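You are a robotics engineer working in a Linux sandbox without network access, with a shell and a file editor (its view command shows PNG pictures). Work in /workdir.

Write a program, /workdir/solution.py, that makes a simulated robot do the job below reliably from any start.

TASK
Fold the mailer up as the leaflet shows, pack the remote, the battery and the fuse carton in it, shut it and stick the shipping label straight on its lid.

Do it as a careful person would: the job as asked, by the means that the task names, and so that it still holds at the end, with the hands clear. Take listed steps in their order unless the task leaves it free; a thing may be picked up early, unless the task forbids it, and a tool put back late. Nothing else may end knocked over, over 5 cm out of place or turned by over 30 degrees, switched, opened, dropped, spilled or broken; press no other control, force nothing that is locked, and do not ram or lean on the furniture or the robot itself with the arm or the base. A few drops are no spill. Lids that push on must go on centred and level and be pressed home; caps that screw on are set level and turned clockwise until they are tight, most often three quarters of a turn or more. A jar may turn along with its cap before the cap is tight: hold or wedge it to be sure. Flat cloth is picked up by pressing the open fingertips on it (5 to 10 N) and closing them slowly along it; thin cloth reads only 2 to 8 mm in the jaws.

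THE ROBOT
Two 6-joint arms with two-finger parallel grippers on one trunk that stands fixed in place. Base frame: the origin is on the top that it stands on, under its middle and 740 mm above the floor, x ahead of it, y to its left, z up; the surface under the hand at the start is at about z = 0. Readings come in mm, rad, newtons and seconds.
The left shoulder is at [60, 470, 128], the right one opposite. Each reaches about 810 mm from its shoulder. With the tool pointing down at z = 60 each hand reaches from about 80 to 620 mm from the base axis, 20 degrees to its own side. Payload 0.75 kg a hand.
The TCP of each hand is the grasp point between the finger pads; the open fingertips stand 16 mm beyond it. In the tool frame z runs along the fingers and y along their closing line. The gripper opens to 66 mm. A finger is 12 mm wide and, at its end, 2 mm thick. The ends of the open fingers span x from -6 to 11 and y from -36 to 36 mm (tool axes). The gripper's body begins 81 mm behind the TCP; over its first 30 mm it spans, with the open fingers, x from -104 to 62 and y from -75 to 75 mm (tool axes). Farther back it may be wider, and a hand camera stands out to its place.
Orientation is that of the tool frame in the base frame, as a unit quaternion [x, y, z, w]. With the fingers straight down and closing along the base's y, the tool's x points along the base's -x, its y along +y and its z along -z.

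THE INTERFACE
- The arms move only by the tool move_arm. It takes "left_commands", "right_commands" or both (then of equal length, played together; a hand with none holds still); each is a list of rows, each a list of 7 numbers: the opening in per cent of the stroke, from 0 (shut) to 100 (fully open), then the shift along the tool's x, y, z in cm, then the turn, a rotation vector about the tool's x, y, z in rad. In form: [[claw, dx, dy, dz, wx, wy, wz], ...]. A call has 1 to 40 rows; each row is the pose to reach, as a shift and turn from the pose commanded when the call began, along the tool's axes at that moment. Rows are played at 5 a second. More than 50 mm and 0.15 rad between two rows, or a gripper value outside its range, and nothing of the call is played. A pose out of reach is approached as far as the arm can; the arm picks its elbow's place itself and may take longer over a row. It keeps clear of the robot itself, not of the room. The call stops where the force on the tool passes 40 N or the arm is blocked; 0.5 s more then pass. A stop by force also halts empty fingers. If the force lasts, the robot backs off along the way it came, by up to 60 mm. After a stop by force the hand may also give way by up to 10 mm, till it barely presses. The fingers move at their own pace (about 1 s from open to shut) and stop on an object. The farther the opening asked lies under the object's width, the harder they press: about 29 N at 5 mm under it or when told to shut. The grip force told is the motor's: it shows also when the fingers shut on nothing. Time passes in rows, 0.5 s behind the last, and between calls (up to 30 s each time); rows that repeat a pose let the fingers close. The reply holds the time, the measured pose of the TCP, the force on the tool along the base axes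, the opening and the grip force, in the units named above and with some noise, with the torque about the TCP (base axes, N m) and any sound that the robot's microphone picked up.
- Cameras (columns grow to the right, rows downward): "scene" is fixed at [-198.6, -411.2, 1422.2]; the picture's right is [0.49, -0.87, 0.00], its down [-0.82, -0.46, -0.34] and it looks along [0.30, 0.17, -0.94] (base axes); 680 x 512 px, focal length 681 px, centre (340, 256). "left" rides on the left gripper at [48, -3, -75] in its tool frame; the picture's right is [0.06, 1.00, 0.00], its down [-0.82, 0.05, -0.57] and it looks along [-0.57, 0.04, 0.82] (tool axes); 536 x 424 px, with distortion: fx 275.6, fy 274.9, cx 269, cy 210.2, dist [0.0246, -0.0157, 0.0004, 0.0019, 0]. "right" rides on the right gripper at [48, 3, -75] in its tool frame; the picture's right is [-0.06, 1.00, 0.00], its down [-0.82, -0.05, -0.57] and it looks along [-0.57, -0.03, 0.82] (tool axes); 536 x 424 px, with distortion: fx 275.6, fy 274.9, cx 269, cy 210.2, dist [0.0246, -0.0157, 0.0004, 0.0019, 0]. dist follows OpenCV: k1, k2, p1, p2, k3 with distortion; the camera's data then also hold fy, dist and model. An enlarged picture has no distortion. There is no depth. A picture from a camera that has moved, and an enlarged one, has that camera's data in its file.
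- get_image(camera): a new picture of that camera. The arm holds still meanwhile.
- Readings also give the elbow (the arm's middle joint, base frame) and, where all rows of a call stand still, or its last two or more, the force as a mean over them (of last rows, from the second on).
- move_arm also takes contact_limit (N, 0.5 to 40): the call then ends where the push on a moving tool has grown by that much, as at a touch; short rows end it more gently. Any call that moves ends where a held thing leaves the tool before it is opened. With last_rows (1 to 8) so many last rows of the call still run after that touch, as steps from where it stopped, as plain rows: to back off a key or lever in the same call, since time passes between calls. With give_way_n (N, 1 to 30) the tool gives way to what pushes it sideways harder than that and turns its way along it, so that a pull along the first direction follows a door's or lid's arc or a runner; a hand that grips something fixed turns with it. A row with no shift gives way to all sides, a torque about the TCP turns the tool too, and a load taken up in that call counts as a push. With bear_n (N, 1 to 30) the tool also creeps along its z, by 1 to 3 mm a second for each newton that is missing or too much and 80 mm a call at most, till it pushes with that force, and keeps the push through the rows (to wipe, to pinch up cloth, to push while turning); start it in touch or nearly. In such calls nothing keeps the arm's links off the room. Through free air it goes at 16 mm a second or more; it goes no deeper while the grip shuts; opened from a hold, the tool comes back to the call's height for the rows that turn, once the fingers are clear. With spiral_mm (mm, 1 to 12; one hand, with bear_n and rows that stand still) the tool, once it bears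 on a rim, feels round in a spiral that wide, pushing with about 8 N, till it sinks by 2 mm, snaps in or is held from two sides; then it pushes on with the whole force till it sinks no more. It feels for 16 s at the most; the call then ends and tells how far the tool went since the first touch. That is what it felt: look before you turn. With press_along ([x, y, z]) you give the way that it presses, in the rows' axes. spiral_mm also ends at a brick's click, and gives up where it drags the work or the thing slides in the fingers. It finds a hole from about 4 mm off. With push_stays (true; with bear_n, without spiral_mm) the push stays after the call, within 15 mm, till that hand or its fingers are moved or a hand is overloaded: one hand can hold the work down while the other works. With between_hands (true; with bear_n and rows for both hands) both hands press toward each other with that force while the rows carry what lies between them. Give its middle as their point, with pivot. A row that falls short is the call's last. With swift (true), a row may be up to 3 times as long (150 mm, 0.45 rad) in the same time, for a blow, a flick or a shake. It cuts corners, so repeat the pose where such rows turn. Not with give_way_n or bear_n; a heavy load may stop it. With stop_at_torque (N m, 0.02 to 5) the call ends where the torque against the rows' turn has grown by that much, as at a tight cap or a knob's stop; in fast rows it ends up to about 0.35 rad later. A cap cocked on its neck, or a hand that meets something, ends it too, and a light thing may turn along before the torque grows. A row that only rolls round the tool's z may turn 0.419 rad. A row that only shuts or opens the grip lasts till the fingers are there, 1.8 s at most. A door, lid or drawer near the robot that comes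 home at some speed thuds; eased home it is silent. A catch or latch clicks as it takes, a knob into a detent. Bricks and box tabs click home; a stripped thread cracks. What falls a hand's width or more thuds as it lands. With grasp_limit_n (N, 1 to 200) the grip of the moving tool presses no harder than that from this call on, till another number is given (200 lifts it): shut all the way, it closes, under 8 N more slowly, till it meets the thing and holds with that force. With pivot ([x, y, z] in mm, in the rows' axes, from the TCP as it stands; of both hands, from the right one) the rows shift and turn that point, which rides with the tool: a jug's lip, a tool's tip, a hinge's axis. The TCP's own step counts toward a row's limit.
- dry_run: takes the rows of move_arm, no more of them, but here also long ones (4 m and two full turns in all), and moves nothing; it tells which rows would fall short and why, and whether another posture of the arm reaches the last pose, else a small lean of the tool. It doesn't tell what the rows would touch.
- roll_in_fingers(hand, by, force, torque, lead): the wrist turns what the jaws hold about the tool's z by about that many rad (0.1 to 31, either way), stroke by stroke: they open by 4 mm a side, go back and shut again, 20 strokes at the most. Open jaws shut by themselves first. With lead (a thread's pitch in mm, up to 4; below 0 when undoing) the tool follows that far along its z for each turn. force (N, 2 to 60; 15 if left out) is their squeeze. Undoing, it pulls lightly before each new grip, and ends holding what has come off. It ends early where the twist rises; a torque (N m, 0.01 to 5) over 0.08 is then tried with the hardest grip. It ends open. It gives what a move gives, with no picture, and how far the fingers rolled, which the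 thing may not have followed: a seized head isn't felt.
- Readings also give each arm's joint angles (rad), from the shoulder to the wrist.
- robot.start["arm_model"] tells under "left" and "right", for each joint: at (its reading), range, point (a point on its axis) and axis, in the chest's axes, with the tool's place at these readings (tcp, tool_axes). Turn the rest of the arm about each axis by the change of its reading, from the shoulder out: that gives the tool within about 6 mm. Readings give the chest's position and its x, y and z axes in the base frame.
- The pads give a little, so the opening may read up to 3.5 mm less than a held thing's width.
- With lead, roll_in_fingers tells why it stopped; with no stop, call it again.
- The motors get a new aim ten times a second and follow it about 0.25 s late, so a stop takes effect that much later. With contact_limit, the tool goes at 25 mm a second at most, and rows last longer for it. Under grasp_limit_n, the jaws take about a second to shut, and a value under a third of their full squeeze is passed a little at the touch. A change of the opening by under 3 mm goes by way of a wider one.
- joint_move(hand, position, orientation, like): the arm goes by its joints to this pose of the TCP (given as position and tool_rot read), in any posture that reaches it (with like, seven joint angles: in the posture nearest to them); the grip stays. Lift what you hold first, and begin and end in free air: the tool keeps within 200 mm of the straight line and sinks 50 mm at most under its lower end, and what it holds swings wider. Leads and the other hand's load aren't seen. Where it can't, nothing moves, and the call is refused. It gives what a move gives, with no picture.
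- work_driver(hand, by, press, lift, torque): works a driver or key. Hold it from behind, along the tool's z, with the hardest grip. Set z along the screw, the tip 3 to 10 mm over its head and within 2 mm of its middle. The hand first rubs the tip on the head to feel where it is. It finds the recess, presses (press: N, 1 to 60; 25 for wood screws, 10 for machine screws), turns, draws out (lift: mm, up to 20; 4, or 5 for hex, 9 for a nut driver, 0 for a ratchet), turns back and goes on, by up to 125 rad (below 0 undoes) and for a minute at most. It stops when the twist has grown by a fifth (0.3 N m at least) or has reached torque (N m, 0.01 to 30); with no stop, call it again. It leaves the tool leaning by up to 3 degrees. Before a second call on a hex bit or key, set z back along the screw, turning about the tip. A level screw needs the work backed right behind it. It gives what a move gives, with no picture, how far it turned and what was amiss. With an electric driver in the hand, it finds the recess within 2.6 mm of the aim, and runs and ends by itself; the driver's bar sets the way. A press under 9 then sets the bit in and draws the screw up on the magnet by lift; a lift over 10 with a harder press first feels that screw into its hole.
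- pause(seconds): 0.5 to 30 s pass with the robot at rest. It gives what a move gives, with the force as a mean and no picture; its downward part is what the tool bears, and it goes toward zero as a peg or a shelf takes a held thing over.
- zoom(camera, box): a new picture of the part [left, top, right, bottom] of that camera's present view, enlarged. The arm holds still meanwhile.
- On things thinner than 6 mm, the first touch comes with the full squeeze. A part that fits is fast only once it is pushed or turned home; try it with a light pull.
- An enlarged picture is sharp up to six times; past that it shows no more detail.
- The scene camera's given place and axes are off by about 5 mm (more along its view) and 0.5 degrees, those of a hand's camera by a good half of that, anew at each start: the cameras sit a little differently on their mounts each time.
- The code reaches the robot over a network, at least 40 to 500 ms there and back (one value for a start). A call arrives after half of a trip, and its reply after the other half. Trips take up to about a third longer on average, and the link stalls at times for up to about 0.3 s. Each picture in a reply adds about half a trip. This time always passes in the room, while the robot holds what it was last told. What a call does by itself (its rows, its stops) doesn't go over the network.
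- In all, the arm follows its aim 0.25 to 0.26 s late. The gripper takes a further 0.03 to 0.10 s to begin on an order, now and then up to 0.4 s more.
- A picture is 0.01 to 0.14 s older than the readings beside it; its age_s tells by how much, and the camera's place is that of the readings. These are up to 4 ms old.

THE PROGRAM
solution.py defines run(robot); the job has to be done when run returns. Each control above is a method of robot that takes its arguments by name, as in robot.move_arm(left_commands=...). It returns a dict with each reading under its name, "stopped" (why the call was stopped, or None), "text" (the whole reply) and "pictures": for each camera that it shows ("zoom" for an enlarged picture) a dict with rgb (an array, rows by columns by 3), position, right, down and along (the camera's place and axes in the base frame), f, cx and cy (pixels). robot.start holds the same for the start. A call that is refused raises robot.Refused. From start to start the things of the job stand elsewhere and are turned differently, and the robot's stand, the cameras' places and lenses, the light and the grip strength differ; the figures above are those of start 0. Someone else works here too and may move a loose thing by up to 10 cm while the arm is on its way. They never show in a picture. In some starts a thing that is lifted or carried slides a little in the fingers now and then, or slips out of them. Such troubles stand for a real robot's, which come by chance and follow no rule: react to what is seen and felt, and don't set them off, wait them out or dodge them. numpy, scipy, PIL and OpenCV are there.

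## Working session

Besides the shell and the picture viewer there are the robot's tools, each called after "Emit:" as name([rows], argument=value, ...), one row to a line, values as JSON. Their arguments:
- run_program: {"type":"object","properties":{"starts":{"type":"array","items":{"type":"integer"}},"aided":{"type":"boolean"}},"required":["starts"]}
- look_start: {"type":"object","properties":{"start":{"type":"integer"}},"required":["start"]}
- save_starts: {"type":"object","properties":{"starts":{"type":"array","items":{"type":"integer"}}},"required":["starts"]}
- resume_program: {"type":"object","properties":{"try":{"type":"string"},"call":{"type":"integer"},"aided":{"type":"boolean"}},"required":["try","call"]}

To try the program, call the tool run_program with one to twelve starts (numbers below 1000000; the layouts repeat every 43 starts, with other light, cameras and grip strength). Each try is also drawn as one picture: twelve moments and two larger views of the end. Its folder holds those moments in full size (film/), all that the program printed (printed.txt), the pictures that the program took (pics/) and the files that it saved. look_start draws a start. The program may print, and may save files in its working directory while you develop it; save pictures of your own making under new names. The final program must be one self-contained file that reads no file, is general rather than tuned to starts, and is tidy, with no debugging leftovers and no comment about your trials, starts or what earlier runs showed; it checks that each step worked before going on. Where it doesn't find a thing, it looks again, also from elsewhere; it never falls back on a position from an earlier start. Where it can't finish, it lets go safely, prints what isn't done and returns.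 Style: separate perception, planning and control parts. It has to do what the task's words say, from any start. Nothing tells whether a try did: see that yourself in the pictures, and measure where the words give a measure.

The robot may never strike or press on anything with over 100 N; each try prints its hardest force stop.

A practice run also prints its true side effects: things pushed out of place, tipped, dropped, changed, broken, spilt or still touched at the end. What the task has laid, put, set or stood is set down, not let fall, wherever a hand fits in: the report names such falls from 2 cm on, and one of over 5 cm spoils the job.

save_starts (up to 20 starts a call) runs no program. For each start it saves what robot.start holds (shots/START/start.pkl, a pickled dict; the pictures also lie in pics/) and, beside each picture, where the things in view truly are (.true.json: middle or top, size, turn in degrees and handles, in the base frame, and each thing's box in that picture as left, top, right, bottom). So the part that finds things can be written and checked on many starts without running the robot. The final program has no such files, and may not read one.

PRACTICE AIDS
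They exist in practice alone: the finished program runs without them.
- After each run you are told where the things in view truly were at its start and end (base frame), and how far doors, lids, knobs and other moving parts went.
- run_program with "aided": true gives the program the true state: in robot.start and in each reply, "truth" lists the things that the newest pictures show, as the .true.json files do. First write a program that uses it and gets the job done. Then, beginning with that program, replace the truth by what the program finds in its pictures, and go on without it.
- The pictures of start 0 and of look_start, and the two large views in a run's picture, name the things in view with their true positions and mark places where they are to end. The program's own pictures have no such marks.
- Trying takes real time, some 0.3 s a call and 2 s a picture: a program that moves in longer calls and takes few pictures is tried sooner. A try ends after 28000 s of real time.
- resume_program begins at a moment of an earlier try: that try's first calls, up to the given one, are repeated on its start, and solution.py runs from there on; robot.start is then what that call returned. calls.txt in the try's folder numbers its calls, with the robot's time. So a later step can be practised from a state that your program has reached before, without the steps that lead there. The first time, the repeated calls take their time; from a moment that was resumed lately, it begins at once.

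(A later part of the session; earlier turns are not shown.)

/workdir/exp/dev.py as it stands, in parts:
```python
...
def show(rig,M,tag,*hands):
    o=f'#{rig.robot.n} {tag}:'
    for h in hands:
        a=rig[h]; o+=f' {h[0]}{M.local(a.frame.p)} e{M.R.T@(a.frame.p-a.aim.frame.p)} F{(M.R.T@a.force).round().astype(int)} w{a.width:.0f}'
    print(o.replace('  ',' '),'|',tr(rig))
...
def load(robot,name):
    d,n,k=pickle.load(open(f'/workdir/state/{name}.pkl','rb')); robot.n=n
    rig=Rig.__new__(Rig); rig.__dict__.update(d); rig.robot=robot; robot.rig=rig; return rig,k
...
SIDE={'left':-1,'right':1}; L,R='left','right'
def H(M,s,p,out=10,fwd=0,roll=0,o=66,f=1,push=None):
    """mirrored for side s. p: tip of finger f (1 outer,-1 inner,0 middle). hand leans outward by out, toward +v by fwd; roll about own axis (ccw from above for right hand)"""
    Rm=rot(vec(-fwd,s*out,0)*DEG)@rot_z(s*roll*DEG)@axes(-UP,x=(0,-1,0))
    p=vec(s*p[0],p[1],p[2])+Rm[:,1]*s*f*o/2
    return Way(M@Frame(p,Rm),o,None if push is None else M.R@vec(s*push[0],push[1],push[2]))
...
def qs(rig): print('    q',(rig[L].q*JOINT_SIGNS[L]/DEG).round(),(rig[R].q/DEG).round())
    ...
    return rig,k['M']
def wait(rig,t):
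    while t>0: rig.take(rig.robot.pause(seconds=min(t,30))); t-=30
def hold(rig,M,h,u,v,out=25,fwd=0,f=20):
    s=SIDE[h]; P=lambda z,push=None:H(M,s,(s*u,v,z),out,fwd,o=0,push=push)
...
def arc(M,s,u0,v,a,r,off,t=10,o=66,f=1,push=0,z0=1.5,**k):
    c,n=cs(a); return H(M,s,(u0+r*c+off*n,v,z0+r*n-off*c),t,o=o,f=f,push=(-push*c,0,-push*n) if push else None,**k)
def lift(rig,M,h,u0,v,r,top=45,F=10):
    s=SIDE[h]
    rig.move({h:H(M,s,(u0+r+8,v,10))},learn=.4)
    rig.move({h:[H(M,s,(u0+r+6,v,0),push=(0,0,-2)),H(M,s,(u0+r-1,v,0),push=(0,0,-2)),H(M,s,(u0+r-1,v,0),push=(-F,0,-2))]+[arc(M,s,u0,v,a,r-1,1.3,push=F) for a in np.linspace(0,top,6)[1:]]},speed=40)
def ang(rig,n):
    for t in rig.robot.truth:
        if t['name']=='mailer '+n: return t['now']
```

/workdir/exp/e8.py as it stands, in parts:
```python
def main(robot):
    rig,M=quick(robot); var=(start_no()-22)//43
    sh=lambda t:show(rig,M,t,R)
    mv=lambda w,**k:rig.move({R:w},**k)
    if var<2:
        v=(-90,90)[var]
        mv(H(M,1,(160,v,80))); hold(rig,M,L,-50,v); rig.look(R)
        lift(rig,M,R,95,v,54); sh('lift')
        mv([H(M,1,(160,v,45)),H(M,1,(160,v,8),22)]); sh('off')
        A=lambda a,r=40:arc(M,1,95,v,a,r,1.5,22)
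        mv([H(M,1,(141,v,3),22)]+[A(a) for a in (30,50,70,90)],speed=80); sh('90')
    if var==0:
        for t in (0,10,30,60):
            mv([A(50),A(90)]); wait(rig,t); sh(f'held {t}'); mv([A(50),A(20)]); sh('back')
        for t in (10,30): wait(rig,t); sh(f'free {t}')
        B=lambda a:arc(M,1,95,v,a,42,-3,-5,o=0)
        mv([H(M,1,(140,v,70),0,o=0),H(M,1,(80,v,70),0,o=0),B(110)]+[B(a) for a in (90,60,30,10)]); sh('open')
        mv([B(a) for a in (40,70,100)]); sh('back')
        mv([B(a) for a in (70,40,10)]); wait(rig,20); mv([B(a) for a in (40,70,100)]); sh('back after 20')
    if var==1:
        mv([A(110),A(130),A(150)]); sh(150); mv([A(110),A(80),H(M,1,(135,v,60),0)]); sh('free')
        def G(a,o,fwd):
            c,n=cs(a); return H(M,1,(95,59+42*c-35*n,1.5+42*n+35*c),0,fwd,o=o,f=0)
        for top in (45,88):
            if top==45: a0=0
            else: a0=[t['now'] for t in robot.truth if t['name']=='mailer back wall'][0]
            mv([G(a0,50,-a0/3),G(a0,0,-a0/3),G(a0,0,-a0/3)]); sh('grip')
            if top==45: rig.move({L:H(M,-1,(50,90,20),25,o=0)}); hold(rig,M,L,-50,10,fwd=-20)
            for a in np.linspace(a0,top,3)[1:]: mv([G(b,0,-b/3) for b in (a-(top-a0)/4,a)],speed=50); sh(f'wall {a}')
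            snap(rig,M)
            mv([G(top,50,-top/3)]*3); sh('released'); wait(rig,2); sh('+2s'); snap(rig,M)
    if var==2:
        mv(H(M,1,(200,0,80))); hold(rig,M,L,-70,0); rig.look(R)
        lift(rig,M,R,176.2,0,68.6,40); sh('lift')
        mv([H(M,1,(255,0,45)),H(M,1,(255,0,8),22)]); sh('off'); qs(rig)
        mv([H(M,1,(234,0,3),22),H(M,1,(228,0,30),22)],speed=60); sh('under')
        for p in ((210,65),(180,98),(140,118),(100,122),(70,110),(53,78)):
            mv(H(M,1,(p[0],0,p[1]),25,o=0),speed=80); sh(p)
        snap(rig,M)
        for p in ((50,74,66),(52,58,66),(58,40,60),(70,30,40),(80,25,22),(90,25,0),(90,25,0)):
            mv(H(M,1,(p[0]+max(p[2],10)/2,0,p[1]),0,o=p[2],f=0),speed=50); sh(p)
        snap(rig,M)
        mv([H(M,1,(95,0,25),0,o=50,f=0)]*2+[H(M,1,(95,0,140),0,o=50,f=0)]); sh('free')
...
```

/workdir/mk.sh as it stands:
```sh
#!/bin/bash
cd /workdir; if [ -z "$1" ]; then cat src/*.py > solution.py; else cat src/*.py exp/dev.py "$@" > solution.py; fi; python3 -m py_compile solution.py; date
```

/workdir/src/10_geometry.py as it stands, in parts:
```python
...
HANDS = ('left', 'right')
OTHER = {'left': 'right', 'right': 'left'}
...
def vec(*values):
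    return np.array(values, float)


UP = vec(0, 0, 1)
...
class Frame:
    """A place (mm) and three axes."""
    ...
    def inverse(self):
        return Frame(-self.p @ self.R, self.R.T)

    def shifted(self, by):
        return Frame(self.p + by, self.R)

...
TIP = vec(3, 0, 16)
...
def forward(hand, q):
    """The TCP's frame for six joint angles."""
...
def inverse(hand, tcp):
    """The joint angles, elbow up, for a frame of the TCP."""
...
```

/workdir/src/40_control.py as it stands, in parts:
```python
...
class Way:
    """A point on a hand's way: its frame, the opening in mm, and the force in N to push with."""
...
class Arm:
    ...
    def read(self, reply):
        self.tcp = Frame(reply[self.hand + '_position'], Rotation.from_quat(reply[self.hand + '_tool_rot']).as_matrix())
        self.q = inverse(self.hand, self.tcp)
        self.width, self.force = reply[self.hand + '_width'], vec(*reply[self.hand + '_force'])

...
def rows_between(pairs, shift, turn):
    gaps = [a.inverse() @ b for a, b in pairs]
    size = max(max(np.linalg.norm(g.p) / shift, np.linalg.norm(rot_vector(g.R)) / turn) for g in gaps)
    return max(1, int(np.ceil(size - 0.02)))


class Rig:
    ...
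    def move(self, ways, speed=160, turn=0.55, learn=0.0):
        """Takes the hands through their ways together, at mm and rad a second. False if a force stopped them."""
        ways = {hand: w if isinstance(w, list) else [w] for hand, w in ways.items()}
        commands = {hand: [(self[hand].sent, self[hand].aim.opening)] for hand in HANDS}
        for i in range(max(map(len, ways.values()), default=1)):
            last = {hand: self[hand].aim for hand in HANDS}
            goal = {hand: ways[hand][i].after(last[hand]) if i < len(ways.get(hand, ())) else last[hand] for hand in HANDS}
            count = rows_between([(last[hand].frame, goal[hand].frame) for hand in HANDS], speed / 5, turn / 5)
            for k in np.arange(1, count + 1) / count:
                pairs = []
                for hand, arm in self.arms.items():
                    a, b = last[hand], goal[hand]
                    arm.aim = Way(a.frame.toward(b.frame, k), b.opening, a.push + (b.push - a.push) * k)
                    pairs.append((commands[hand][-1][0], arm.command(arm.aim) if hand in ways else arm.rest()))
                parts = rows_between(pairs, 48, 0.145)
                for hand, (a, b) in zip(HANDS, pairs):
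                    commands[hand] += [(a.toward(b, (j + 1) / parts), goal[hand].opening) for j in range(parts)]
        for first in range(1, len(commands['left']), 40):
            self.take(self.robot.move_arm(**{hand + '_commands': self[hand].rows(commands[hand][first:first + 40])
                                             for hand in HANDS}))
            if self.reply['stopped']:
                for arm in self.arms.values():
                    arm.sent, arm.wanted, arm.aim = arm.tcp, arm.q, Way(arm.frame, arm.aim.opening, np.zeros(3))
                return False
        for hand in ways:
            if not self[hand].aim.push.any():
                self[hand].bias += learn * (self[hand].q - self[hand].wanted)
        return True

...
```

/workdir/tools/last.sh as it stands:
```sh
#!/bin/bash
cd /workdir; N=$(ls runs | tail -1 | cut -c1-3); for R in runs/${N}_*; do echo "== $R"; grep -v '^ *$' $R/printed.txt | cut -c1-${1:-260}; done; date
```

```bash
cd /workdir; tools/last.sh 220
```

```text
== runs/013_start108
#6 edge: r[113.1 -91.5  9.1] e[-2.4 -1.5 3.4] F[22 -2 0] w66 | M[289, 54, 2] -89 t0 rfe=1
#7 1.5: r[110.4 -92.8 10.8] e[-5.1 -2.8 3.4] F[13 1 -2] w66 | M[289, 56, 1] -90 t0 rfe=2
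#8 5: r[109.4 -93.3 11.4] e[-6. -3.3 0.9] F[12 0 -5] w66 | M[288, 57, 2] -90 t0 rfe=3
#9 10: r[108.9 -93.3 14.1] e[-6. -3.3 -1.1] F[ 9 0 -4] w66 | M[288, 57, 2] -90 t0 rfe=6
#10 20: r[107.3 -93.7 22.3] e[-5.5 -3.7 -1.8] F[ 6 1 -5] w66 | M[288, 57, 2] -90 t0 rfe=15
#11 35: r[102.1 -95.3 31.8] e[-4.6 -5.3 -4.7] F[ 1 0 -4] w66 | M[288, 57, 2] -90 t0 rfe=5
#12 off: r[124.8 -89.7 63.2] e[ 0.3 0.3 -2.5] F[-6 3 -1] w66 | M[288, 57, 2] -90 t0 rfe=5
#18 edge: r[107.7 85.1  8.8] e[-7.8 -4.9 3.1] F[20 -5 0] w66 | M[300, 64, 2] -91 t0 rbe=2
#19 all: r[91.4 71.9 28.5] e[-15.3 -18.1 -8.1] F[ 5 -5 -1] w66 | M[299, 68, 2] -92 t0
#20 off: r[125.7 89.1 60.6] e[ 1.2 -0.9 -5.1] F[-6 5 0] w66 | M[299, 68, 2] -92 t0
#26 edge: r[194.1 -6.8 12.4] e[-16.6 -6.8  6.7] F[ 4 -3 0] w66 | M[287, 67, 2] -91 t0 rfe=5
#27 1.5: r[191.6 -7.1 14.1] e[-19.1 -7.1  6.4] F[-1 0 -4] w66 | M[287, 67, 2] -91 t0 rfe=5
#28 5: r[192.3 -7.4 15.8] e[-18.3 -7.4  4. ] F[ 1 0 -4] w66 | M[287, 67, 2] -91 t0 rfe=5
#29 10: r[194.2 -8.3 20.4] e[-15.7 -8.3  2.8] F[ 1 -1 -4] w66 | M[287, 67, 2] -91 t0 rfe=5
#30 20: r[193.4 -8.9 29.5] e[-13.7 -8.9  0.6] F[ 0 1 -4] w66 | M[287, 67, 2] -91 t0 rfe=5
#31 35: r[189.4 -9.2 41.4] e[-10.  -9.2 -3.2] F[ 0 -1 -4] w66 | M[287, 67, 2] -91 t0 rfe=5
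#32 off: r[218.1  0.1 64. ] e[-1.6 0.1 -1.7] F[-5 4 -1] w66 | M[287, 67, 2] -91 t0 rfe=5
#38 edge: l[-100.8 -92.  15.5] e[14.7 -2.  9.8] F[-4 -1 1] w66 | M[267, 99, 2] -92 t0 rfe=5
#39 all: l[-98.9 -94.4 36.8] e[ 7.8 -4.4 0.2] F[-1 0 -6] w66 | M[267, 99, 2] -92 t0 rfe=5
#40 off: l[-124.3 -90.1  64.9] e[ 0.2 -0.1 -0.9] F[ 5 2 -1] w66 | M[267, 99, 2] -92 t0 rfe=5
#46 edge: l[-92.8 77.8 13. ] e[ 22.7 -12.2  7.3] F[-4 -4 1] w66 | M[281, 102, 2] -89 t0
#47 all: l[-90.1 75.8 32.1] e[ 16.5 -14.2 -4.4] F[-1 -1 -4] w66 | M[281, 102, 2] -89 t0
#48 off: l[-123.5  89.3  64. ] e[ 1. -0.7 -1.7] F[ 5 5 -1] w66 | M[281, 102, 2] -89 t0
#54 edge: l[-194.2  -3.1  12.6] e[16.5 -3.1 6.9] F[-3 -3 1] w66 | M[270, 102, 2] -92 t0 rfe=5
#55 all: l[-187.8  -5.8  45.9] e[11.6 -5.8 1.3] F[-1 0 -4] w66 | M[270, 102, 2] -92 t0 rfe=5
#56 off: l[-218.   1.1  66. ] e[1.7 1.1 0.3] F[ 3 3 -1] w66 | M[270, 102, 2] -92 t0 rfe=5
real 187 s
== runs/013_start22
#6 edge: r[113.6 -92.  6.3] e[-1.9 -2.  0.6] F[15 -2 3] w66 | M[289, 51, 2] -89 t0
#7 1.5: r[113.5 -91.7  6.9] e[-2.1 -1.7 -0.4] F[ 8 1 -5] w66 | M[289, 51, 2] -89 t0
#8 5: r[113.7 -91.7  8.3] e[-1.7 -1.7 -2.3] F[ 7 1 -4] w66 | M[289, 51, 2] -89 t0 rfe=2
#9 10: r[113.2 -91.7 10.7] e[-1.7 -1.7 -4.4] F[ 6 0 -5] w66 | M[289, 51, 2] -89 t0 rfe=5
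#10 20: r[112.3 -91.7 18.5] e[-0.5 -1.7 -5.6] F[ 5 -1 -4] w66 | M[289, 51, 2] -89 t0 rfe=13
#11 35: r[107.5 -91.6 31.5] e[ 0.8 -1.6 -5.1] F[ 7 -2 -2] w66 | M[289, 52, 2] -89 t0 rfe=28
#12 off: r[123.4 -90.1 64.9] e[-1.1 -0.1 -0.8] F[-6 2 -1] w66 | M[289, 52, 2] -89 t0 rfe=8
#18 edge: r[114.9 88.  6. ] e[-0.6 -2.  0.3] F[16 -7 4] w66 | M[305, 52, 2] -90 t0
#19 all: r[110.2 88.2 27.3] e[ 3.5 -1.8 -9.2] F[11 -2 0] w66 | M[305, 52, 2] -90 t0 rbe=24
#20 off: r[125.  87.5 60.2] e[ 0.5 -2.5 -5.6] F[-7 6 -1] w66 | M[305, 52, 2] -90 t0 rbe=5
#26 edge: r[208.5 -1.7  6.1] e[-2.2 -1.7 0.3] F[14 -5 4] w66 | M[294, 52, 2] -89 t0 rfe=8
#27 1.5: r[208.4 -1.5  7.2] e[-2.3 -1.5 -0.5] F[ 8 1 -4] w66 | M[294, 52, 2] -89 t0 rfe=8
#28 5: r[208.1 -1.7 10.8] e[-2.4 -1.7 -0.9] F[ 8 1 -5] w66 | M[294, 52, 2] -89 t0 rfe=8 row=2
#29 10: r[208.1 -2.  16.2] e[-1.8 -2. -1.4] F[ 7 1 -3] w66 | M[294, 52, 2] -89 t0 rfe=8 riw=2 row=2 rwt=2
#30 20: r[206.  -1.9 27.8] e[-1.1 -1.9 -1.2] F[ 6 0 -3] w66 | M[294, 52, 2] -89 t0 rfe=8 riw=6 row=2 rwt=6
#31 35: r[199.9 -1.8 41.2] e[ 0.6 -1.8 -3.4] F[ 7 1 -2] w66 | M[294, 52, 2] -89 t0 rfe=8 riw=14 rwt=14
#32 off: r[220.4  0.4 63.6] e[ 0.7 0.4 -2.1] F[-6 4 -1] w66 | M[294, 52, 2] -89 t0 rfe=8
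#38 edge: l[-112.6 -89.7  8.1] e[2.9 0.3 2.4] F[-6 -2 2] w66 | M[283, 64, 2] -89 t0 rfe=8
#39 all: l[-103.3 -92.2  37.3] e[ 3.3 -2.2 0.8] F[-1 1 -4] w66 | M[283, 64, 2] -89 t0 rbe=6 rfe=8
#40 off: l[-122.4 -89.7  64.3] e[ 2.1 0.3 -1.4] F[ 5 1 -2] w66 | M[283, 64, 2] -89 t0 rbe=6 rfe=8
#46 edge: l[-109.5  86.   8.6] e[ 6. -4.  2.8] F[-8 -4 5] w66 | M[300, 66, 2] -87 t0 rbe=6
#47 all: l[-99.4 83.2 34.6] e[ 7.3 -6.8 -2. ] F[-1 -1 -5] w66 | M[300, 66, 2] -87 t0 rbe=6
#48 off: l[-124.1  89.2  63.1] e[ 0.4 -0.8 -2.6] F[ 5 5 -1] w66 | M[300, 66, 2] -87 t0 rbe=6
#54 edge: l[-205.2  -0.4  8.6] e[ 5.5 -0.4 2.9] F[-5 -3 3] w66 | M[282, 66, 2] -91 t0 rbe=6 rfe=8
#55 all: l[-192.5  -3.3  46.3] e[ 6.9 -3.3 1.7] F[-1 -1 -5] w66 | M[282, 66, 2] -91 t0 rbe=6 rfe=8
#56 off: l[-217.  -0.2  67.9] e[ 2.7 -0.2 2.2] F[5 4 0] w66 | M[282, 66, 2] -91 t0 rbe=6 rfe=8
real 199 s
== runs/013_start65
#6 edge: r[115.1 -90.7  5.6] e[-0.4 -0.7 -0.1] F[23 -4 3] w66 | M[289, 52, 2] -89 t0
#7 1.5: r[114.9 -90.8  6.6] e[-0.6 -0.8 -0.7] F[15 2 -3] w66 | M[289, 52, 2] -89 t0
#8 5: r[114.8 -90.8  7.1] e[-0.6 -0.8 -3.4] F[12 1 -4] w66 | M[289, 52, 2] -89 t0 rfe=2
#9 10: r[114.8 -91.  8.9] e[-0.2 -1. -6.2] F[11 1 -5] w66 | M[289, 52, 2] -89 t0 rfe=4
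#10 20: r[113.1 -90.8 18.4] e[ 0.4 -0.8 -5.7] F[11 2 -2] w66 | M[289, 52, 2] -89 t0 rfe=14
#11 35: r[108.1 -90.8 31.4] e[ 1.4 -0.8 -5.2] F[12 0 0] w66 | M[288, 52, 2] -89 t0 rfe=29
#12 off: r[125.8 -88.7 62. ] e[ 1.3 1.3 -3.7] F[-6 2 -2] w66 | M[289, 52, 2] -89 t0 rfe=8
#18 edge: r[114.3 90.  5.8] e[-1.2 -0.  0.1] F[21 -5 2] w66 | M[300, 53, 2] -90 t0
#19 all: r[110.2 89.1 23. ] e[ 3.5 -0.9 -13.6] F[14 0 -1] w66 | M[300, 55, 2] -90 t0 rbe=19
#20 off: r[125.  92.2 58.7] e[ 0.5 2.2 -7.1] F[-7 6 0] w66 | M[300, 55, 2] -90 t0 rbe=3
#26 edge: r[207.6 -0.7  6.8] e[-3.1 -0.7 1.1] F[19 -5 1] w66 | M[287, 54, 1] -88 t0 rbe=3
#27 1.5: r[205.6 -1.6  7.7] e[-5.1 -1.6 0.1] F[ 9 2 -4] w66 | M[287, 56, 2] -89 t0 rfe=8
#28 5: r[205.2 -1.9 10.8] e[-5.4 -1.9 -1. ] F[ 9 1 -4] w66 | M[287, 57, 2] -89 t0 rfe=8 row=1
#29 10: r[204.9 -2.7 16.9] e[-5. -2.7 -0.7] F[ 7 2 -4] w66 | M[287, 57, 2] -89 t0 rfe=8 riw=3 row=1 rwt=3
#30 20: r[196.7 -5.7 28.6] e[-10.4 -5.7 -0.3] F[ 0 -1 -4] w66 | M[287, 57, 2] -89 t0 rfe=8
#31 35: r[191.7 -5.3 42.9] e[-7.6 -5.3 -1.7] F[ 1 -1 -5] w66 | M[287, 57, 2] -89 t0 rfe=8
#32 off: r[218.7 -1.1 64.4] e[-1. -1.1 -1.3] F[-5 4 -1] w66 | M[287, 57, 2] -89 t0 rbe=3
#38 edge: l[-104.9 -91.6  10.7] e[10.6 -1.6 4.9] F[-6 -3 2] w66 | M[268, 86, 2] -89 t0 rbe=3 rfe=8
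#39 all: l[-100.5 -95.1  36.5] e[ 6.2 -5.1 -0.1] F[-2 0 -3] w66 | M[268, 86, 2] -89 t0 rbe=3 rfe=8
#40 off: l[-124.1 -93.  65.1] e[ 0.4 -3. -0.6] F[ 5 1 -1] w66 | M[268, 86, 2] -89 t0 rbe=3 rfe=8
#46 edge: l[-97.6 80.2 10.2] e[17.9 -9.8 4.4] F[-3 -4 1] w66 | M[290, 91, 2] -87 t0 rbe=3
#47 all: l[-93.4 79.8 33.5] e[ 13.3 -10.2 -3.1] F[-2 -1 -4] w66 | M[290, 91, 2] -87 t0 rbe=3
#48 off: l[-122.6  89.6  64.1] e[ 1.9 -0.4 -1.6] F[ 6 6 -1] w66 | M[290, 91, 2] -87 t0 rbe=3
#54 edge: l[-199.9  -0.8  8.8] e[10.8 -0.8 3.1] F[-5 -4 2] w66 | M[278, 90, 2] -90 t0 rbe=3 rfe=8
#55 all: l[-189.3  -3.  44.4] e[10.1 -3. -0.2] F[-1 -1 -4] w66 | M[278, 90, 2] -90 t0 rbe=3 rfe=8
#56 off: l[-217.5  3.6  65.3] e[ 2.2 3.6 -0.4] F[ 4 4 -1] w66 | M[278, 90, 2] -90 t0 rbe=3 rfe=8
real 219 s
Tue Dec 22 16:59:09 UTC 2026
```

```bash
cd /workdir; python3 - <<'E'
s=open('src/40_control.py').read()
s=s.replace("""        for i in range(max(map(len, ways.values()), default=1)):
""","""        legs = max(map(len, ways.values()), default=1)
        for i in range(legs):
""")
s=s.replace("""            count = rows_between([(last[hand].frame, goal[hand].frame) for hand in HANDS], speed / 5, turn / 5)
            for k in np.arange(1, count + 1) / count:
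""","""            ends = [(last[hand].frame, goal[hand].frame) for hand in HANDS]
            count = rows_between(ends, speed / 5, turn / 5)
            eased = [count - 0.45, count - 0.13] if i == legs - 1 and rows_between(ends, 9, 0.04) > count else []
            for k in vec(*range(1, count), *eased, count) / count:
""")
open('src/40_control.py','w').write(s)
s=open('exp/dev.py').read()
a=s.index("def lift("); b=s.index("def ang(")
s=s[:a]+'''def unhold(rig,h,up=30):
    f=rig[h].aim.frame; rig.move({h:[Way(f),Way(f.shifted(UP*4)),Way(f.shifted(UP*up))]},speed=100)
def lift(rig,M,h,u0,v,r,top=55,F=11):
    s=SIDE[h]; o=OTHER[h]; down=rig[o].aim.push*UP; back=Way(None,None,down+M.R@(s*F*.7,0,0))
    rig.move({h:H(M,s,(u0+r+8,v,10))},learn=.4)
    rig.move({h:[H(M,s,(u0+r+6,v,0),push=(0,0,-5)),H(M,s,(u0+r,v,0),push=(0,0,-5)),H(M,s,(u0+r-1,v,0),push=(-F,0,-5))],o:[Way(None,None,down)]*2+[back]},speed=30); show(rig,M,'edge',h)
    rig.move({h:[arc(M,s,u0,v,a,r-1,1.3,push=F) for a in (1.5,5,*np.linspace(10,top,6))]},speed=45); show(rig,M,'lift',h)
    rig.move({h:arc(M,s,u0,v,top,r+12,1.3),o:Way(None,None,down)},speed=80)
'''+s[b:]
s=s.replace("def wait(rig,t):\n","def wait(rig,t):\n    rig.move({})\n")
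open('exp/dev.py','w').write(s)
s=open('exp/e8.py').read()
s=s.replace("mv([H(M,1,(160,v,45)),H(M,1,(160,v,8),22)]); sh('off')","mv([H(M,1,(160,v,45)),H(M,1,(160,v,8),22)]); sh('off'); assert ang(rig,('right front ear','right back ear')[var])>10")
s=s.replace("rig.move({L:H(M,-1,(50,90,20),25,o=0)}); hold","unhold(rig,L); hold")
s=s.replace("lift(rig,M,R,176.2,0,68.6,40); sh('lift')","lift(rig,M,R,172.8,0,71.3,70); sh('lift')")
s=s.replace("mv([H(M,1,(255,0,45)),H(M,1,(255,0,8),22)]); sh('off'); qs(rig)","mv([H(M,1,(255,0,65)),H(M,1,(255,0,8),22)]); sh('off'); qs(rig); assert ang(rig,'right inner wall')>4")
s=s.replace("for t in (0,10,30,60):","for t in (0,10,30):").replace("for t in (10,30): wait","for t in (20,): wait").replace("wait(rig,20); mv","wait(rig,10); mv")
open('exp/e8.py','w').write(s)
E
./mk.sh exp/e8.py
```

```text
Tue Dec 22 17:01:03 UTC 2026
```

Emit:
run_program(starts=[22,65,108], aided=true)

```text
start 22: the program crashed; ended at 15 s after 9 calls; force stops 0; side effects: return mailer front is still touched; picture: runs/014_start22/film.png
truly, at the start (base frame, mm): mailer middle [288.0, 51.0, 2.0], turned -89.0 degrees; remote middle [536.0, 276.0, 8.0], turned 75.0 degrees; mailer inside top [292.0, 51.0, 3.0], turned -89.0 degrees; battery middle [314.0, 396.0, 8.0], turned -126.0 degrees; fuse carton middle [160.0, 280.0, 8.0], turned -49.0 degrees; shipping label middle [275.0, -359.0, 75.0], turned -71.0 degrees; mailer right back ear middle [384.0, -69.0, 2.0], turned to 0.0 degrees (shut 90.0, open 0.0); mailer right outer wall middle [291.0, -83.0, 2.0], turned to -0.0 degrees (shut 90.0, open 0.0); mailer right wall top middle [292.0, -122.0, 2.0], turned to 0.0 degrees (shut 90.0, open 0.0); mailer back wall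 middle [383.0, 53.0, 2.0], turned to -0.0 degrees (shut 90.0, open 0.0); mailer right inner wall middle [293.0, -160.0, 2.0], turned to 0.0 degrees (shut 90.0, open 0.0); mailer right lid wing middle [478.0, -59.0, 2.0], turned to 0.0 degrees (shut 90.0, open 0.0); mailer right front ear middle [198.0, -72.0, 2.0], turned to -0.0 degrees (shut 90.0, open 0.0); mailer lid middle [476.0, 55.0, 2.0], turned to -0.0 degrees (shut 90.0, open 0.0); mailer front wall middle [194.0, 49.0, 2.0], turned to 0.0 degrees (shut 90.0, open 0.0); mailer left inner wall middle [284.0, 262.0, 2.0], turned to 0.0 degrees (shut 90.0, open 0.0)
truly, at the end (base frame, mm): mailer middle [288.0, 56.0, 2.0], turned -90.0 degrees; remote middle [536.0, 276.0, 8.0], turned 75.0 degrees; mailer inside top [292.0, 56.0, 3.0], turned -90.0 degrees; battery middle [314.0, 396.0, 8.0], turned -126.0 degrees; fuse carton middle [160.0, 280.0, 8.0], turned -49.0 degrees; shipping label middle [275.0, -359.0, 75.0], turned -71.0 degrees; mailer right front ear middle [195.0, -66.0, 2.0], turned to 0.0 degrees (shut 90.0, open 0.0); mailer front wall middle [194.0, 56.0, 2.0], turned to 0.0 degrees (shut 90.0, open 0.0); mailer left front ear middle [195.0, 177.0, 2.0], turned to 0.0 degrees (shut 90.0, open 0.0); mailer right outer wall middle [288.0, -78.0, 2.0], turned to -0.0 degrees (shut 90.0, open 0.0); mailer right wall top middle [288.0, -117.0, 2.0], turned to 0.0 degrees (shut 90.0, open 0.0); mailer right inner wall middle [288.0, -156.0, 2.0], turned to 0.0 degrees (shut 90.0, open 0.0); mailer left outer wall middle [288.0, 190.0, 2.0], turned to 0.0 degrees (shut 90.0, open 0.0); mailer left wall top middle [288.0, 228.0, 2.0], turned to -0.0 degrees (shut 90.0, open 0.0); mailer right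 back ear middle [381.0, -66.0, 2.0], turned to 0.0 degrees (shut 90.0, open 0.0); mailer left inner wall middle [288.0, 267.0, 2.0], turned to -0.0 degrees (shut 90.0, open 0.0)
truly, parts that move: mailer right back ear turns from 90 (shut) to 0 (open) degrees: 0 at the start, 0 to 0 on the way, 0 at the end; mailer right outer wall turns from 90 (shut) to 0 (open) degrees: -0 at the start, -0 to -0 on the way, -0 at the end; mailer right wall top turns from 90 (shut) to 0 (open) degrees: 0 at the start, 0 to 0 on the way, 0 at the end; mailer back wall turns from 90 (shut) to 0 (open) degrees: -0 at the start, -0 to -0 on the way, -0 at the end; mailer right inner wall turns from 90 (shut) to 0 (open) degrees: 0 at the start, 0 to 0 on the way, 0 at the end; mailer right lid wing turns from 90 (shut) to 0 (open) degrees: 0 at the start, 0 to 0 on the way, 0 at the end; mailer right front ear turns from 90 (shut) to 0 (open) degrees: -0 at the start, -0 to -0 on the way, 0 at the end; mailer lid turns from 90 (shut) to 0 (open) degrees: -0 at the start, -0 to -0 on the way, -0 at the end
                                                                                                                                                                                                                                                                                                                                                                                                                                                                                                                                                                                                                                                                                                                                                                                                                                                                                                                                                                                                                                                                                                                                                                                                                                                                                                                                          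                                                                                                                                                                                                                                                                                                                                                                                                                                                                                                                                                                                                       
Traceback (most recent call last):
  File "solution.py", line 566, in run
    try: main(spy)
         ~~~~^^^^^
  File "solution.py", line 637, in main
    mv([H(M,1,(160,v,45)),H(M,1,(160,v,8),22)]); sh('off'); assert ang(rig,('right front ear','right back ear')[var])>10
                                                                   ^^^^^^^^^^^^^^^^^^^^^^^^^^^^^^^^^^^^^^^^^^^^^^^^^^^^^
AssertionError

start 65: the program crashed; ended at 16 s after 9 calls; force stops 0; side effects: return mailer back is still touched; picture: runs/014_start65/film.png
truly, at the start (base frame, mm): mailer middle [288.0, 51.0, 2.0], turned -89.0 degrees; remote middle [536.0, 276.0, 8.0], turned 75.0 degrees; mailer inside top [292.0, 51.0, 3.0], turned -89.0 degrees; battery middle [314.0, 396.0, 8.0], turned -126.0 degrees; fuse carton middle [160.0, 280.0, 8.0], turned -49.0 degrees; shipping label middle [275.0, -359.0, 75.0], turned -71.0 degrees; mailer right back ear middle [384.0, -69.0, 2.0], turned to 0.0 degrees (shut 90.0, open 0.0); mailer right outer wall middle [291.0, -83.0, 2.0], turned to -0.0 degrees (shut 90.0, open 0.0); mailer back wall middle [383.0, 53.0, 2.0], turned to -0.0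 degrees (shut 90.0, open 0.0); mailer right wall top middle [292.0, -122.0, 2.0], turned to 0.0 degrees (shut 90.0, open 0.0); mailer right lid wing middle [478.0, -59.0, 2.0], turned to 0.0 degrees (shut 90.0, open 0.0); mailer right inner wall middle [293.0, -160.0, 2.0], turned to 0.0 degrees (shut 90.0, open 0.0); mailer lid middle [476.0, 55.0, 2.0], turned to -0.0 degrees (shut 90.0, open 0.0); mailer right front ear middle [198.0, -72.0, 2.0], turned to -0.0 degrees (shut 90.0, open 0.0); mailer front wall middle [194.0, 49.0, 2.0], turned to 0.0 degrees (shut 90.0, open 0.0); mailer left back ear middle [379.0, 174.0, 2.0], turned to 0.0 degrees (shut 90.0, open 0.0)
truly, at the end (base frame, mm): mailer middle [285.0, 67.0, 2.0], turned -90.0 degrees; remote middle [536.0, 276.0, 8.0], turned 75.0 degrees; mailer inside top [289.0, 67.0, 3.0], turned -90.0 degrees; battery middle [314.0, 396.0, 8.0], turned -126.0 degrees; fuse carton middle [160.0, 280.0, 8.0], turned -49.0 degrees; mailer right back ear middle [379.0, -54.0, 2.0], turned to 0.1 degrees (shut 90.0, open 0.0); mailer back wall middle [379.0, 67.0, 2.0], turned to -0.0 degrees (shut 90.0, open 0.0); mailer left back ear middle [377.0, 189.0, 2.0], turned to 0.0 degrees (shut 90.0, open 0.0); mailer right outer wall middle [286.0, -67.0, 2.0], turned to 0.0 degrees (shut 90.0, open 0.0); mailer right wall top middle [286.0, -106.0, 2.0], turned to 0.0 degrees (shut 90.0, open 0.0); mailer right lid wing middle [473.0, -46.0, 2.0], turned to 0.0 degrees (shut 90.0, open 0.0); mailer lid middle [472.0, 68.0, 2.0], turned to 0.0 degrees (shut 90.0, open 0.0); mailer right inner wall middle [286.0, -145.0, 2.0], turned to 0.0 degrees (shut 90.0, open 0.0); mailer left lid wing middle [471.0, 182.0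, 2.0], turned to 0.0 degrees (shut 90.0, open 0.0); mailer left outer wall middle [284.0, 201.0, 2.0], turned to 0.0 degrees (shut 90.0, open 0.0); mailer left wall top middle [283.0, 239.0, 2.0], turned to -0.0 degrees (shut 90.0, open 0.0)
truly, parts that move: mailer right back ear turns from 90 (shut) to 0 (open) degrees: 0 at the start, 0 to 0.1 on the way, 0.1 at the end; mailer right outer wall turns from 90 (shut) to 0 (open) degrees: -0 at the start, -0 to -0 on the way, 0 at the end; mailer back wall turns from 90 (shut) to 0 (open) degrees: -0 at the start, -0 to -0 on the way, -0 at the end; mailer right wall top turns from 90 (shut) to 0 (open) degrees: 0 at the start, 0 to 0 on the way, 0 at the end; mailer right lid wing turns from 90 (shut) to 0 (open) degrees: 0 at the start, 0 to 0 on the way, 0 at the end; mailer right inner wall turns from 90 (shut) to 0 (open) degrees: 0 at the start, 0 to 0 on the way, 0 at the end; mailer lid turns from 90 (shut) to 0 (open) degrees: -0 at the start, -0 to -0 on the way, 0 at the end; mailer right front ear turns from 90 (shut) to 0 (open) degrees: -0 at the start, -0 to -0 on the way, -0 at the end
                                                                                                                                                                                                                                                                                                                                                                                                                                                                                                                                                                                                                                                                                                                                                                                                                                                                                                                                                                                                                                                                                                                                                                                                                                                                       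                                                                                                                                                                                                                                                                                                                                                                                                                                                                                                                                                                                                                                                                          
Traceback (most recent call last):
  File "solution.py", line 566, in run
    try: main(spy)
         ~~~~^^^^^
  File "solution.py", line 637, in main
    mv([H(M,1,(160,v,45)),H(M,1,(160,v,8),22)]); sh('off'); assert ang(rig,('right front ear','right back ear')[var])>10
                                                                   ^^^^^^^^^^^^^^^^^^^^^^^^^^^^^^^^^^^^^^^^^^^^^^^^^^^^^
AssertionError

start 108: the program crashed; ended at 15 s after 9 calls; force stops 0; side effects: return mailer is still touched; picture: runs/014_start108/film.png
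truly, at the start (base frame, mm): mailer middle [288.0, 51.0, 2.0], turned -89.0 degrees; remote middle [536.0, 276.0, 8.0], turned 75.0 degrees; mailer inside top [292.0, 51.0, 3.0], turned -89.0 degrees; battery middle [314.0, 396.0, 8.0], turned -126.0 degrees; fuse carton middle [160.0, 280.0, 8.0], turned -49.0 degrees; mailer right back ear middle [384.0, -69.0, 2.0], turned to 0.0 degrees (shut 90.0, open 0.0); mailer right outer wall middle [291.0, -83.0, 2.0], turned to -0.0 degrees (shut 90.0, open 0.0); mailer right wall top middle [292.0, -122.0, 2.0], turned to 0.0 degrees (shut 90.0, open 0.0); mailer back wall middle [383.0, 53.0, 2.0], turned to -0.0 degrees (shut 90.0, open 0.0); mailer right inner wall middle [293.0, -160.0, 2.0], turned to 0.0 degrees (shut 90.0, open 0.0); mailer right lid wing middle [478.0, -59.0, 2.0], turned to 0.0 degrees (shut 90.0, open 0.0); mailer right front ear middle [198.0, -72.0, 2.0], turned to -0.0 degrees (shut 90.0, open 0.0); mailer lid middle [476.0, 55.0, 2.0], turned to -0.0 degrees (shut 90.0, open 0.0); mailer front wall middle [194.0, 49.0, 2.0], turned to 0.0 degrees (shut 90.0, open 0.0); mailer left inner wall middle [284.0, 262.0, 2.0], turned to 0.0 degrees (shut 90.0, open 0.0); mailer left wall top middle [285.0, 224.0, 2.0], turned to 0.0 degrees (shut 90.0, open 0.0)
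truly, at the end (base frame, mm): mailer middle [288.0, 63.0, 2.0], turned -90.0 degrees; remote middle [536.0, 276.0, 8.0], turned 75.0 degrees; mailer inside top [292.0, 63.0, 3.0], turned -90.0 degrees; battery middle [314.0, 396.0, 8.0], turned -126.0 degrees; fuse carton middle [160.0, 280.0, 8.0], turned -49.0 degrees; shipping label middle [275.0, -359.0, 75.0], turned -71.0 degrees; mailer right inner wall middle [289.0, -148.0, 2.0], turned to -0.1 degrees (shut 90.0, open 0.0); mailer left outer wall middle [288.0, 197.0, 2.0], turned to 0.0 degrees (shut 90.0, open 0.0); mailer right wall top middle [289.0, -110.0, 2.0], turned to -0.0 degrees (shut 90.0, open 0.0); mailer left front ear middle [195.0, 184.0, 2.0], turned to 0.0 degrees (shut 90.0, open 0.0); mailer left wall top middle [288.0, 236.0, 2.0], turned to 0.0 degrees (shut 90.0, open 0.0); mailer left back ear middle [381.0, 185.0, 2.0], turned to 0.0 degrees (shut 90.0, open 0.0); mailer front wall middle [194.0, 63.0, 2.0], turned to 0.1 degrees (shut 90.0, open 0.0); mailer right outer wall middle [289.0, -71.0, 2.0], turned to 0.1 degrees (shut 90.0, open 0.0); mailer back wall middle [383.0, 64.0, 2.0], turned to 0.0 degrees (shut 90.0, open 0.0); mailer left inner wall middle [287.0, 274.0, 2.0], turned to 0.0 degrees (shut 90.0, open 0.0)
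truly, parts that move: mailer right back ear turns from 90 (shut) to 0 (open) degrees: 0 at the start, 0 to 0 on the way, 0 at the end; mailer right outer wall turns from 90 (shut) to 0 (open) degrees: -0 at the start, -0 to 0.5 on the way, 0.1 at the end; mailer right wall top turns from 90 (shut) to 0 (open) degrees: 0 at the start, 0 to 0 on the way, -0 at the end; mailer back wall turns from 90 (shut) to 0 (open) degrees: -0 at the start, -0 to -0 on the way, 0 at the end; mailer right inner wall turns from 90 (shut) to 0 (open) degrees: 0 at the start, -0.1 to 0 on the way, -0.1 at the end; mailer right lid wing turns from 90 (shut) to 0 (open) degrees: 0 at the start, 0 to 0 on the way, 0 at the end; mailer right front ear turns from 90 (shut) to 0 (open) degrees: -0 at the start, -0 to -0 on the way, 0 at the end; mailer lid turns from 90 (shut) to 0 (open) degrees: -0 at the start, -0 to -0 on the way, -0 at the end
 s
                                                                                                                                                                                                                                                                                                                                                                                                                                                                                                                                                                                                                                                                                                                                                                                                                                                                                                                                                                                                                                                                                                                                                                                                                                                                                                                                                                                                                                                                                                                  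                                                                                                                                                                                                                                                                                                                                                                                                                                                          
Traceback (most recent call last):
  File "solution.py", line 566, in run
    try: main(spy)
         ~~~~^^^^^
  File "solution.py", line 663, in main
    mv([H(M,1,(255,0,65)),H(M,1,(255,0,8),22)]); sh('off'); qs(rig); assert ang(rig,'right inner wall')>4
                                                                            ^^^^^^^^^^^^^^^^^^^^^^^^^^^^^
AssertionError
```

```bash
cd /workdir; tools/last.sh 220
```

```text
== runs/014_start108
#6 edge: r[204.4 -4.  7.1] e[-6.2 -4.  1.3] F[ 5 -4 1] w66 | M[288, 60, 2] -89 t0
#7 lift: r[166.6 -3.4 68.2] e[ 1. -3.4 -4.6] F[ 5 -4 -1] w66 | M[288, 62, 2] -90 t0
#8 lift: r[170.4 -0.  83.8] e[ 0.4 -0. -1.3] F[ 0 0 -4] w66 | M[288, 63, 2] -90 t0
#9 off: r[224.6 -0.4 21.2] e[ 0.2 -0.4 0.9] F[-1 0 3] w66 | M[288, 63, 2] -90 t0
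    q [ 50.  14. 120.  27.  31.  26.] [ 43.   5. 126.  30.  35.  22.]
real 27 s
Traceback (most recent call last):
  File "solution.py", line 566, in run
    try: main(spy)
         ~~~~^^^^^
  File "solution.py", line 663, in main
    mv([H(M,1,(255,0,65)),H(M,1,(255,0,8),22)]); sh('off'); qs(rig); assert ang(rig,'right inner wall')>4
                                                                            ^^^^^^^^^^^^^^^^^^^^^^^^^^^^^
AssertionError
== runs/014_start22
#6 edge: r[111. -93.3  7.5] e[-4.5 -3.3 1.7] F[ 5 -2 1] w66 | M[288, 54, 2] -90 t0
#7 lift: r[ 93.2 -93.  45.9] e[-0.7 -3. -4. ] F[ 6 -1 -2] w66 | M[288, 55, 2] -90 t0
#8 lift: r[102.2 -89.6 57. ] e[ 0.8 0.4 -3.5] F[-7 3 -2] w66 | M[288, 55, 2] -90 t0
#9 off: r[130. -89.9 19. ] e[ 0.6 0.1 -1.3] F[-6 3 -2] w66 | M[288, 56, 2] -90 t0
real 27 s
Traceback (most recent call last):
  File "solution.py", line 566, in run
    try: main(spy)
         ~~~~^^^^^
  File "solution.py", line 637, in main
    mv([H(M,1,(160,v,45)),H(M,1,(160,v,8),22)]); sh('off'); assert ang(rig,('right front ear','right back ear')[var])>10
                                                                   ^^^^^^^^^^^^^^^^^^^^^^^^^^^^^^^^^^^^^^^^^^^^^^^^^^^^^
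AssertionError
== runs/014_start65
#6 edge: r[114.2 87.7  5.4] e[-1.3 -2.3 -0.3] F[12 -4 2] w66 | M[288, 52, 2] -89 t0
#7 lift: r[89.1 83.7 45. ] e[-4.9 -6.3 -4.9] F[ 8 -6 -1] w66 | M[285, 65, 2] -90 t0
#8 lift: r[101.3 89.3 53.7] e[-0.2 -0.7 -6.8] F[-7 6 -1] w66 | M[285, 66, 2] -90 t0
#9 off: r[128.7 87.6 15. ] e[-0.7 -2.4 -5.4] F[-6 6 -2] w66 | M[285, 67, 2] -90 t0
real 28 s
Traceback (most recent call last):
  File "solution.py", line 566, in run
    try: main(spy)
         ~~~~^^^^^
  File "solution.py", line 637, in main
    mv([H(M,1,(160,v,45)),H(M,1,(160,v,8),22)]); sh('off'); assert ang(rig,('right front ear','right back ear')[var])>10
                                                                   ^^^^^^^^^^^^^^^^^^^^^^^^^^^^^^^^^^^^^^^^^^^^^^^^^^^^^
AssertionError
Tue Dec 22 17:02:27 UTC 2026
```

```bash
cd /workdir; python3 - <<'E'
import pickle
exec(open('src/10_geometry.py').read())
f=lambda x,k=0:' '.join(f'%5.{k}f'%v for v in x)
for s in (22,108):
  for n,r,c in pickle.load(open(f'runs/013_start{s}/log.pkl','rb')):
    for h in HANDS:
      cmd,wanted,lean,bias,push,moved=c[h]
      if push[2]>-19 or n not in (3,5,6,8,15,17,18,23,25,26,35,37,43,45,51,53): continue
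      T=Frame(r[h+'_position'],Rotation.from_quat(r[h+'_tool_rot']).as_matrix()); q=inverse(h,T)
      J=np.array([forward(h,q+d)(TIP)-forward(h,q)(TIP) for d in np.eye(6)*1e-4])/1e-1
      print(s,n,h[0],'e',f((cmd-q+bias)*1000),' lean',f(lean),' tau',f(-J@r[h+'_force'],1),r[h+'_force'],'b',f(bias*1000))
E
```

```text
22 3 l e    -2    35    17     6     8     4  lean    -1     1     1     1    -0     1  tau   0.7   7.2   5.9   0.6   1.4   0.0 [-0.7, -2.9, 17.2] b    -2     6    -1    11     3    -8
22 5 l e    -3    19     9    11     4   -11  lean     0     0     0    -0     0     0  tau   0.8   3.0   2.6   0.4   0.6   0.0 [-1.3, -2.3, 6.9] b    -2     6    -1    11     3    -8
22 6 l e    -0    20     9    -5     3     7  lean     0     0     0    -0     0     0  tau   0.4   4.3   2.5   0.3   0.3   0.0 [-1.5, 1.1, 11.2] b    -2     6    -1    11     3    -8
22 8 l e    -1    20     9    -5     3     6  lean     0     0     0    -0     0     0  tau   0.6   4.2   2.6   0.3   0.3   0.0 [-1.8, 0.6, 10.9] b    -2     6    -1    11     3    -8
22 15 l e    -2    36    17    21     8     0  lean     1     1     1     1    -1     1  tau  -0.9  10.4   6.6   0.8   1.0   0.0 [1.7, 0.7, 21.1] b     1     6     2     6     1    -2
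22 17 l e    -1    20    10     5    11     8  lean     0    -0    -0    -0     0     0  tau  -0.1   4.4   2.3   0.3   0.1   0.0 [-0.8, 1.4, 9.5] b     1     6     2     6     1    -2
22 18 l e    -2    20    11     4     7    11  lean     0    -0    -0    -0     0     0  tau  -0.9   4.7   2.0   0.1  -0.1   0.0 [-0.8, 3.8, 10.5] b     1     6     2     6     1    -2
22 23 l e     0    36    16    12     6     6  lean    -1     1     1     1    -1     1  tau   0.2  10.1   6.8   0.9   1.1   0.0 [-0.3, -0.5, 23.1] b    -1     8    -2     9     3    -6
22 25 l e     2    21     6    13     9    -4  lean     0     0     0     0    -0     0  tau   0.1   5.4   3.8   0.5   0.7   0.0 [0.3, -0.8, 12.2] b    -1     8    -2     9     3    -6
22 26 l e     2    21     6     7     9     1  lean     0     0     0     0    -0     0  tau   0.3   5.3   2.8   0.4   0.1   0.0 [-1.6, 1.5, 12.8] b    -1     8    -2     9     3    -6
22 35 r e     3    37    25    -3     6    -6  lean     1     1     1    -1     1    -1  tau  -0.1   9.6   8.1  -0.7   2.5  -0.0 [1.5, 5.7, 17.9] b     1    -0     2    -5    -2     4
22 37 r e    -2    22    13    11     7   -19  lean     0     0     0     0     0     0  tau  -0.9   5.8   4.4  -0.5   1.2  -0.0 [-1.2, 2.5, 11.1] b     1    -0     2    -5    -2     4
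22 43 r e     1    37    20   -21     7    -2  lean    -1     1     1    -1     0    -1  tau   0.3  10.8   8.9  -1.3   2.8  -0.0 [5.7, 7.7, 16.7] b    -0     0    -4    -3     4     3
22 45 r e     1    23     9    -9    10    -3  lean     0     0     0     0     0     0  tau   0.6   8.1   6.5  -0.8   2.1  -0.0 [4.6, 4.9, 12.6] b    -0     0    -4    -3     4     3
22 51 r e     1    38    21   -12    10   -10  lean     1     1     1    -1     0    -1  tau   0.1  10.0   7.8  -1.0   2.2  -0.0 [2.4, 4.7, 17.7] b     0    -2     0    -2     1    -0
22 53 r e    -2    22    12    -9     8    -6  lean     0    -0     0    -0    -0     0  tau  -0.5   8.1   6.8  -0.9   2.0  -0.0 [1.8, 6.0, 13.8] b     0    -2     0    -2     1    -0
108 3 l e    -4    35    19     6     1     1  lean    -1     1     1     1    -0     1  tau  -0.5   6.3   5.5   0.4   1.6   0.0 [2.1, -2.4, 14.9] b    -0     8    -2    12     3    -9
108 5 l e     0    19     9    -3     4     8  lean     0     0     0    -0    -0     0  tau   0.1   4.6   4.2   0.4   1.2   0.0 [0.8, -2.9, 10.6] b    -0     8    -2    12     3    -9
108 6 l e    -2    22     7    -6     1     8  lean     0     0     0    -0    -0     0  tau  -0.6   4.9   2.2   0.1   0.2   0.0 [0.0, 4.3, 13.6] b    -0     8    -2    12     3    -9
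108 8 l e    -3    23     6    -5     1     6  lean     0     0     0    -0    -0     0  tau  -0.6   3.7   1.7   0.0   0.2   0.0 [0.5, 3.4, 10.3] b    -0     8    -2    12     3    -9
108 15 l e     3    34    22    17    -2     9  lean     1     1     1     1    -1     1  tau  -0.2  10.0   6.9   1.0   1.3   0.0 [2.0, -1.8, 19.8] b    -1     6    -1    11     3    -9
108 17 l e     0    18    13    14     1     5  lean     0    -0     0    -0     0     0  tau  -0.6   6.1   4.5   0.5   1.0   0.0 [2.5, -1.0, 11.9] b    -1     6    -1    11     3    -9
108 18 l e    -5    21    10     6     2     4  lean     0    -0     0    -0     0     0  tau  -1.7   6.3   2.8   0.0   0.0   0.0 [0.0, 5.5, 14.1] b    -1     6    -1    11     3    -9
108 23 l e    -4    35    19    10    -1     6  lean    -1     1     1     1    -1     1  tau  -0.6   8.9   6.5   0.7   1.4   0.0 [2.0, -0.9, 20.0] b    -0     6    -1    11     3    -7
108 25 l e    -1    20    10     7     1     4  lean     0    -0     0    -0     0     0  tau   0.3   4.8   2.9   0.4   0.3   0.0 [-0.9, 0.4, 11.2] b    -0     6    -1    11     3    -7
108 26 l e    -2    20     9    11     2    -3  lean     0    -0     0    -0     0     0  tau   0.2   4.2   3.2   0.4   0.6   0.0 [0.4, -1.4, 9.2] b    -0     6    -1    11     3    -7
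108 35 r e     0    36    25    -4     4    -6  lean     1     1     1    -1     1    -1  tau   0.3   7.8   6.0  -0.5   1.8  -0.0 [1.3, 2.8, 14.8] b     2    -5     7    -5    -4     4
108 37 r e    -2    21    15     2     1   -10  lean     0     0     0     0    -0     0  tau  -0.3   5.7   3.7  -0.4   0.8  -0.0 [-0.6, 0.1, 11.3] b     2    -5     7    -5    -4     4
108 43 r e    -3    35    26   -17     0    -4  lean    -1     1     1    -1     0    -1  tau  -0.3  11.4   8.4  -1.4   2.3  -0.0 [3.0, 5.7, 18.5] b     1    -5     6    -3    -1     3
108 45 r e    -0    19    16   -14    -1    -0  lean     0     0     0    -0    -0     0  tau  -0.2   6.3   3.9  -0.7   0.7  -0.0 [-0.1, 0.4, 10.9] b     1    -5     6    -3    -1     3
108 51 r e    -2    37    22    -7     8   -10  lean     1     1     1    -1     0    -1  tau  -0.7  10.2   8.4  -1.2   2.4  -0.0 [1.8, 7.1, 17.6] b     2    -6     7     1    -2    -1
108 53 r e    -4    22    10    -6     9    -8  lean     0     0     0    -0    -0     0  tau  -0.5   6.2   5.0  -0.7   1.4  -0.0 [0.8, 4.1, 10.7] b     2    -6     7     1    -2    -1
```

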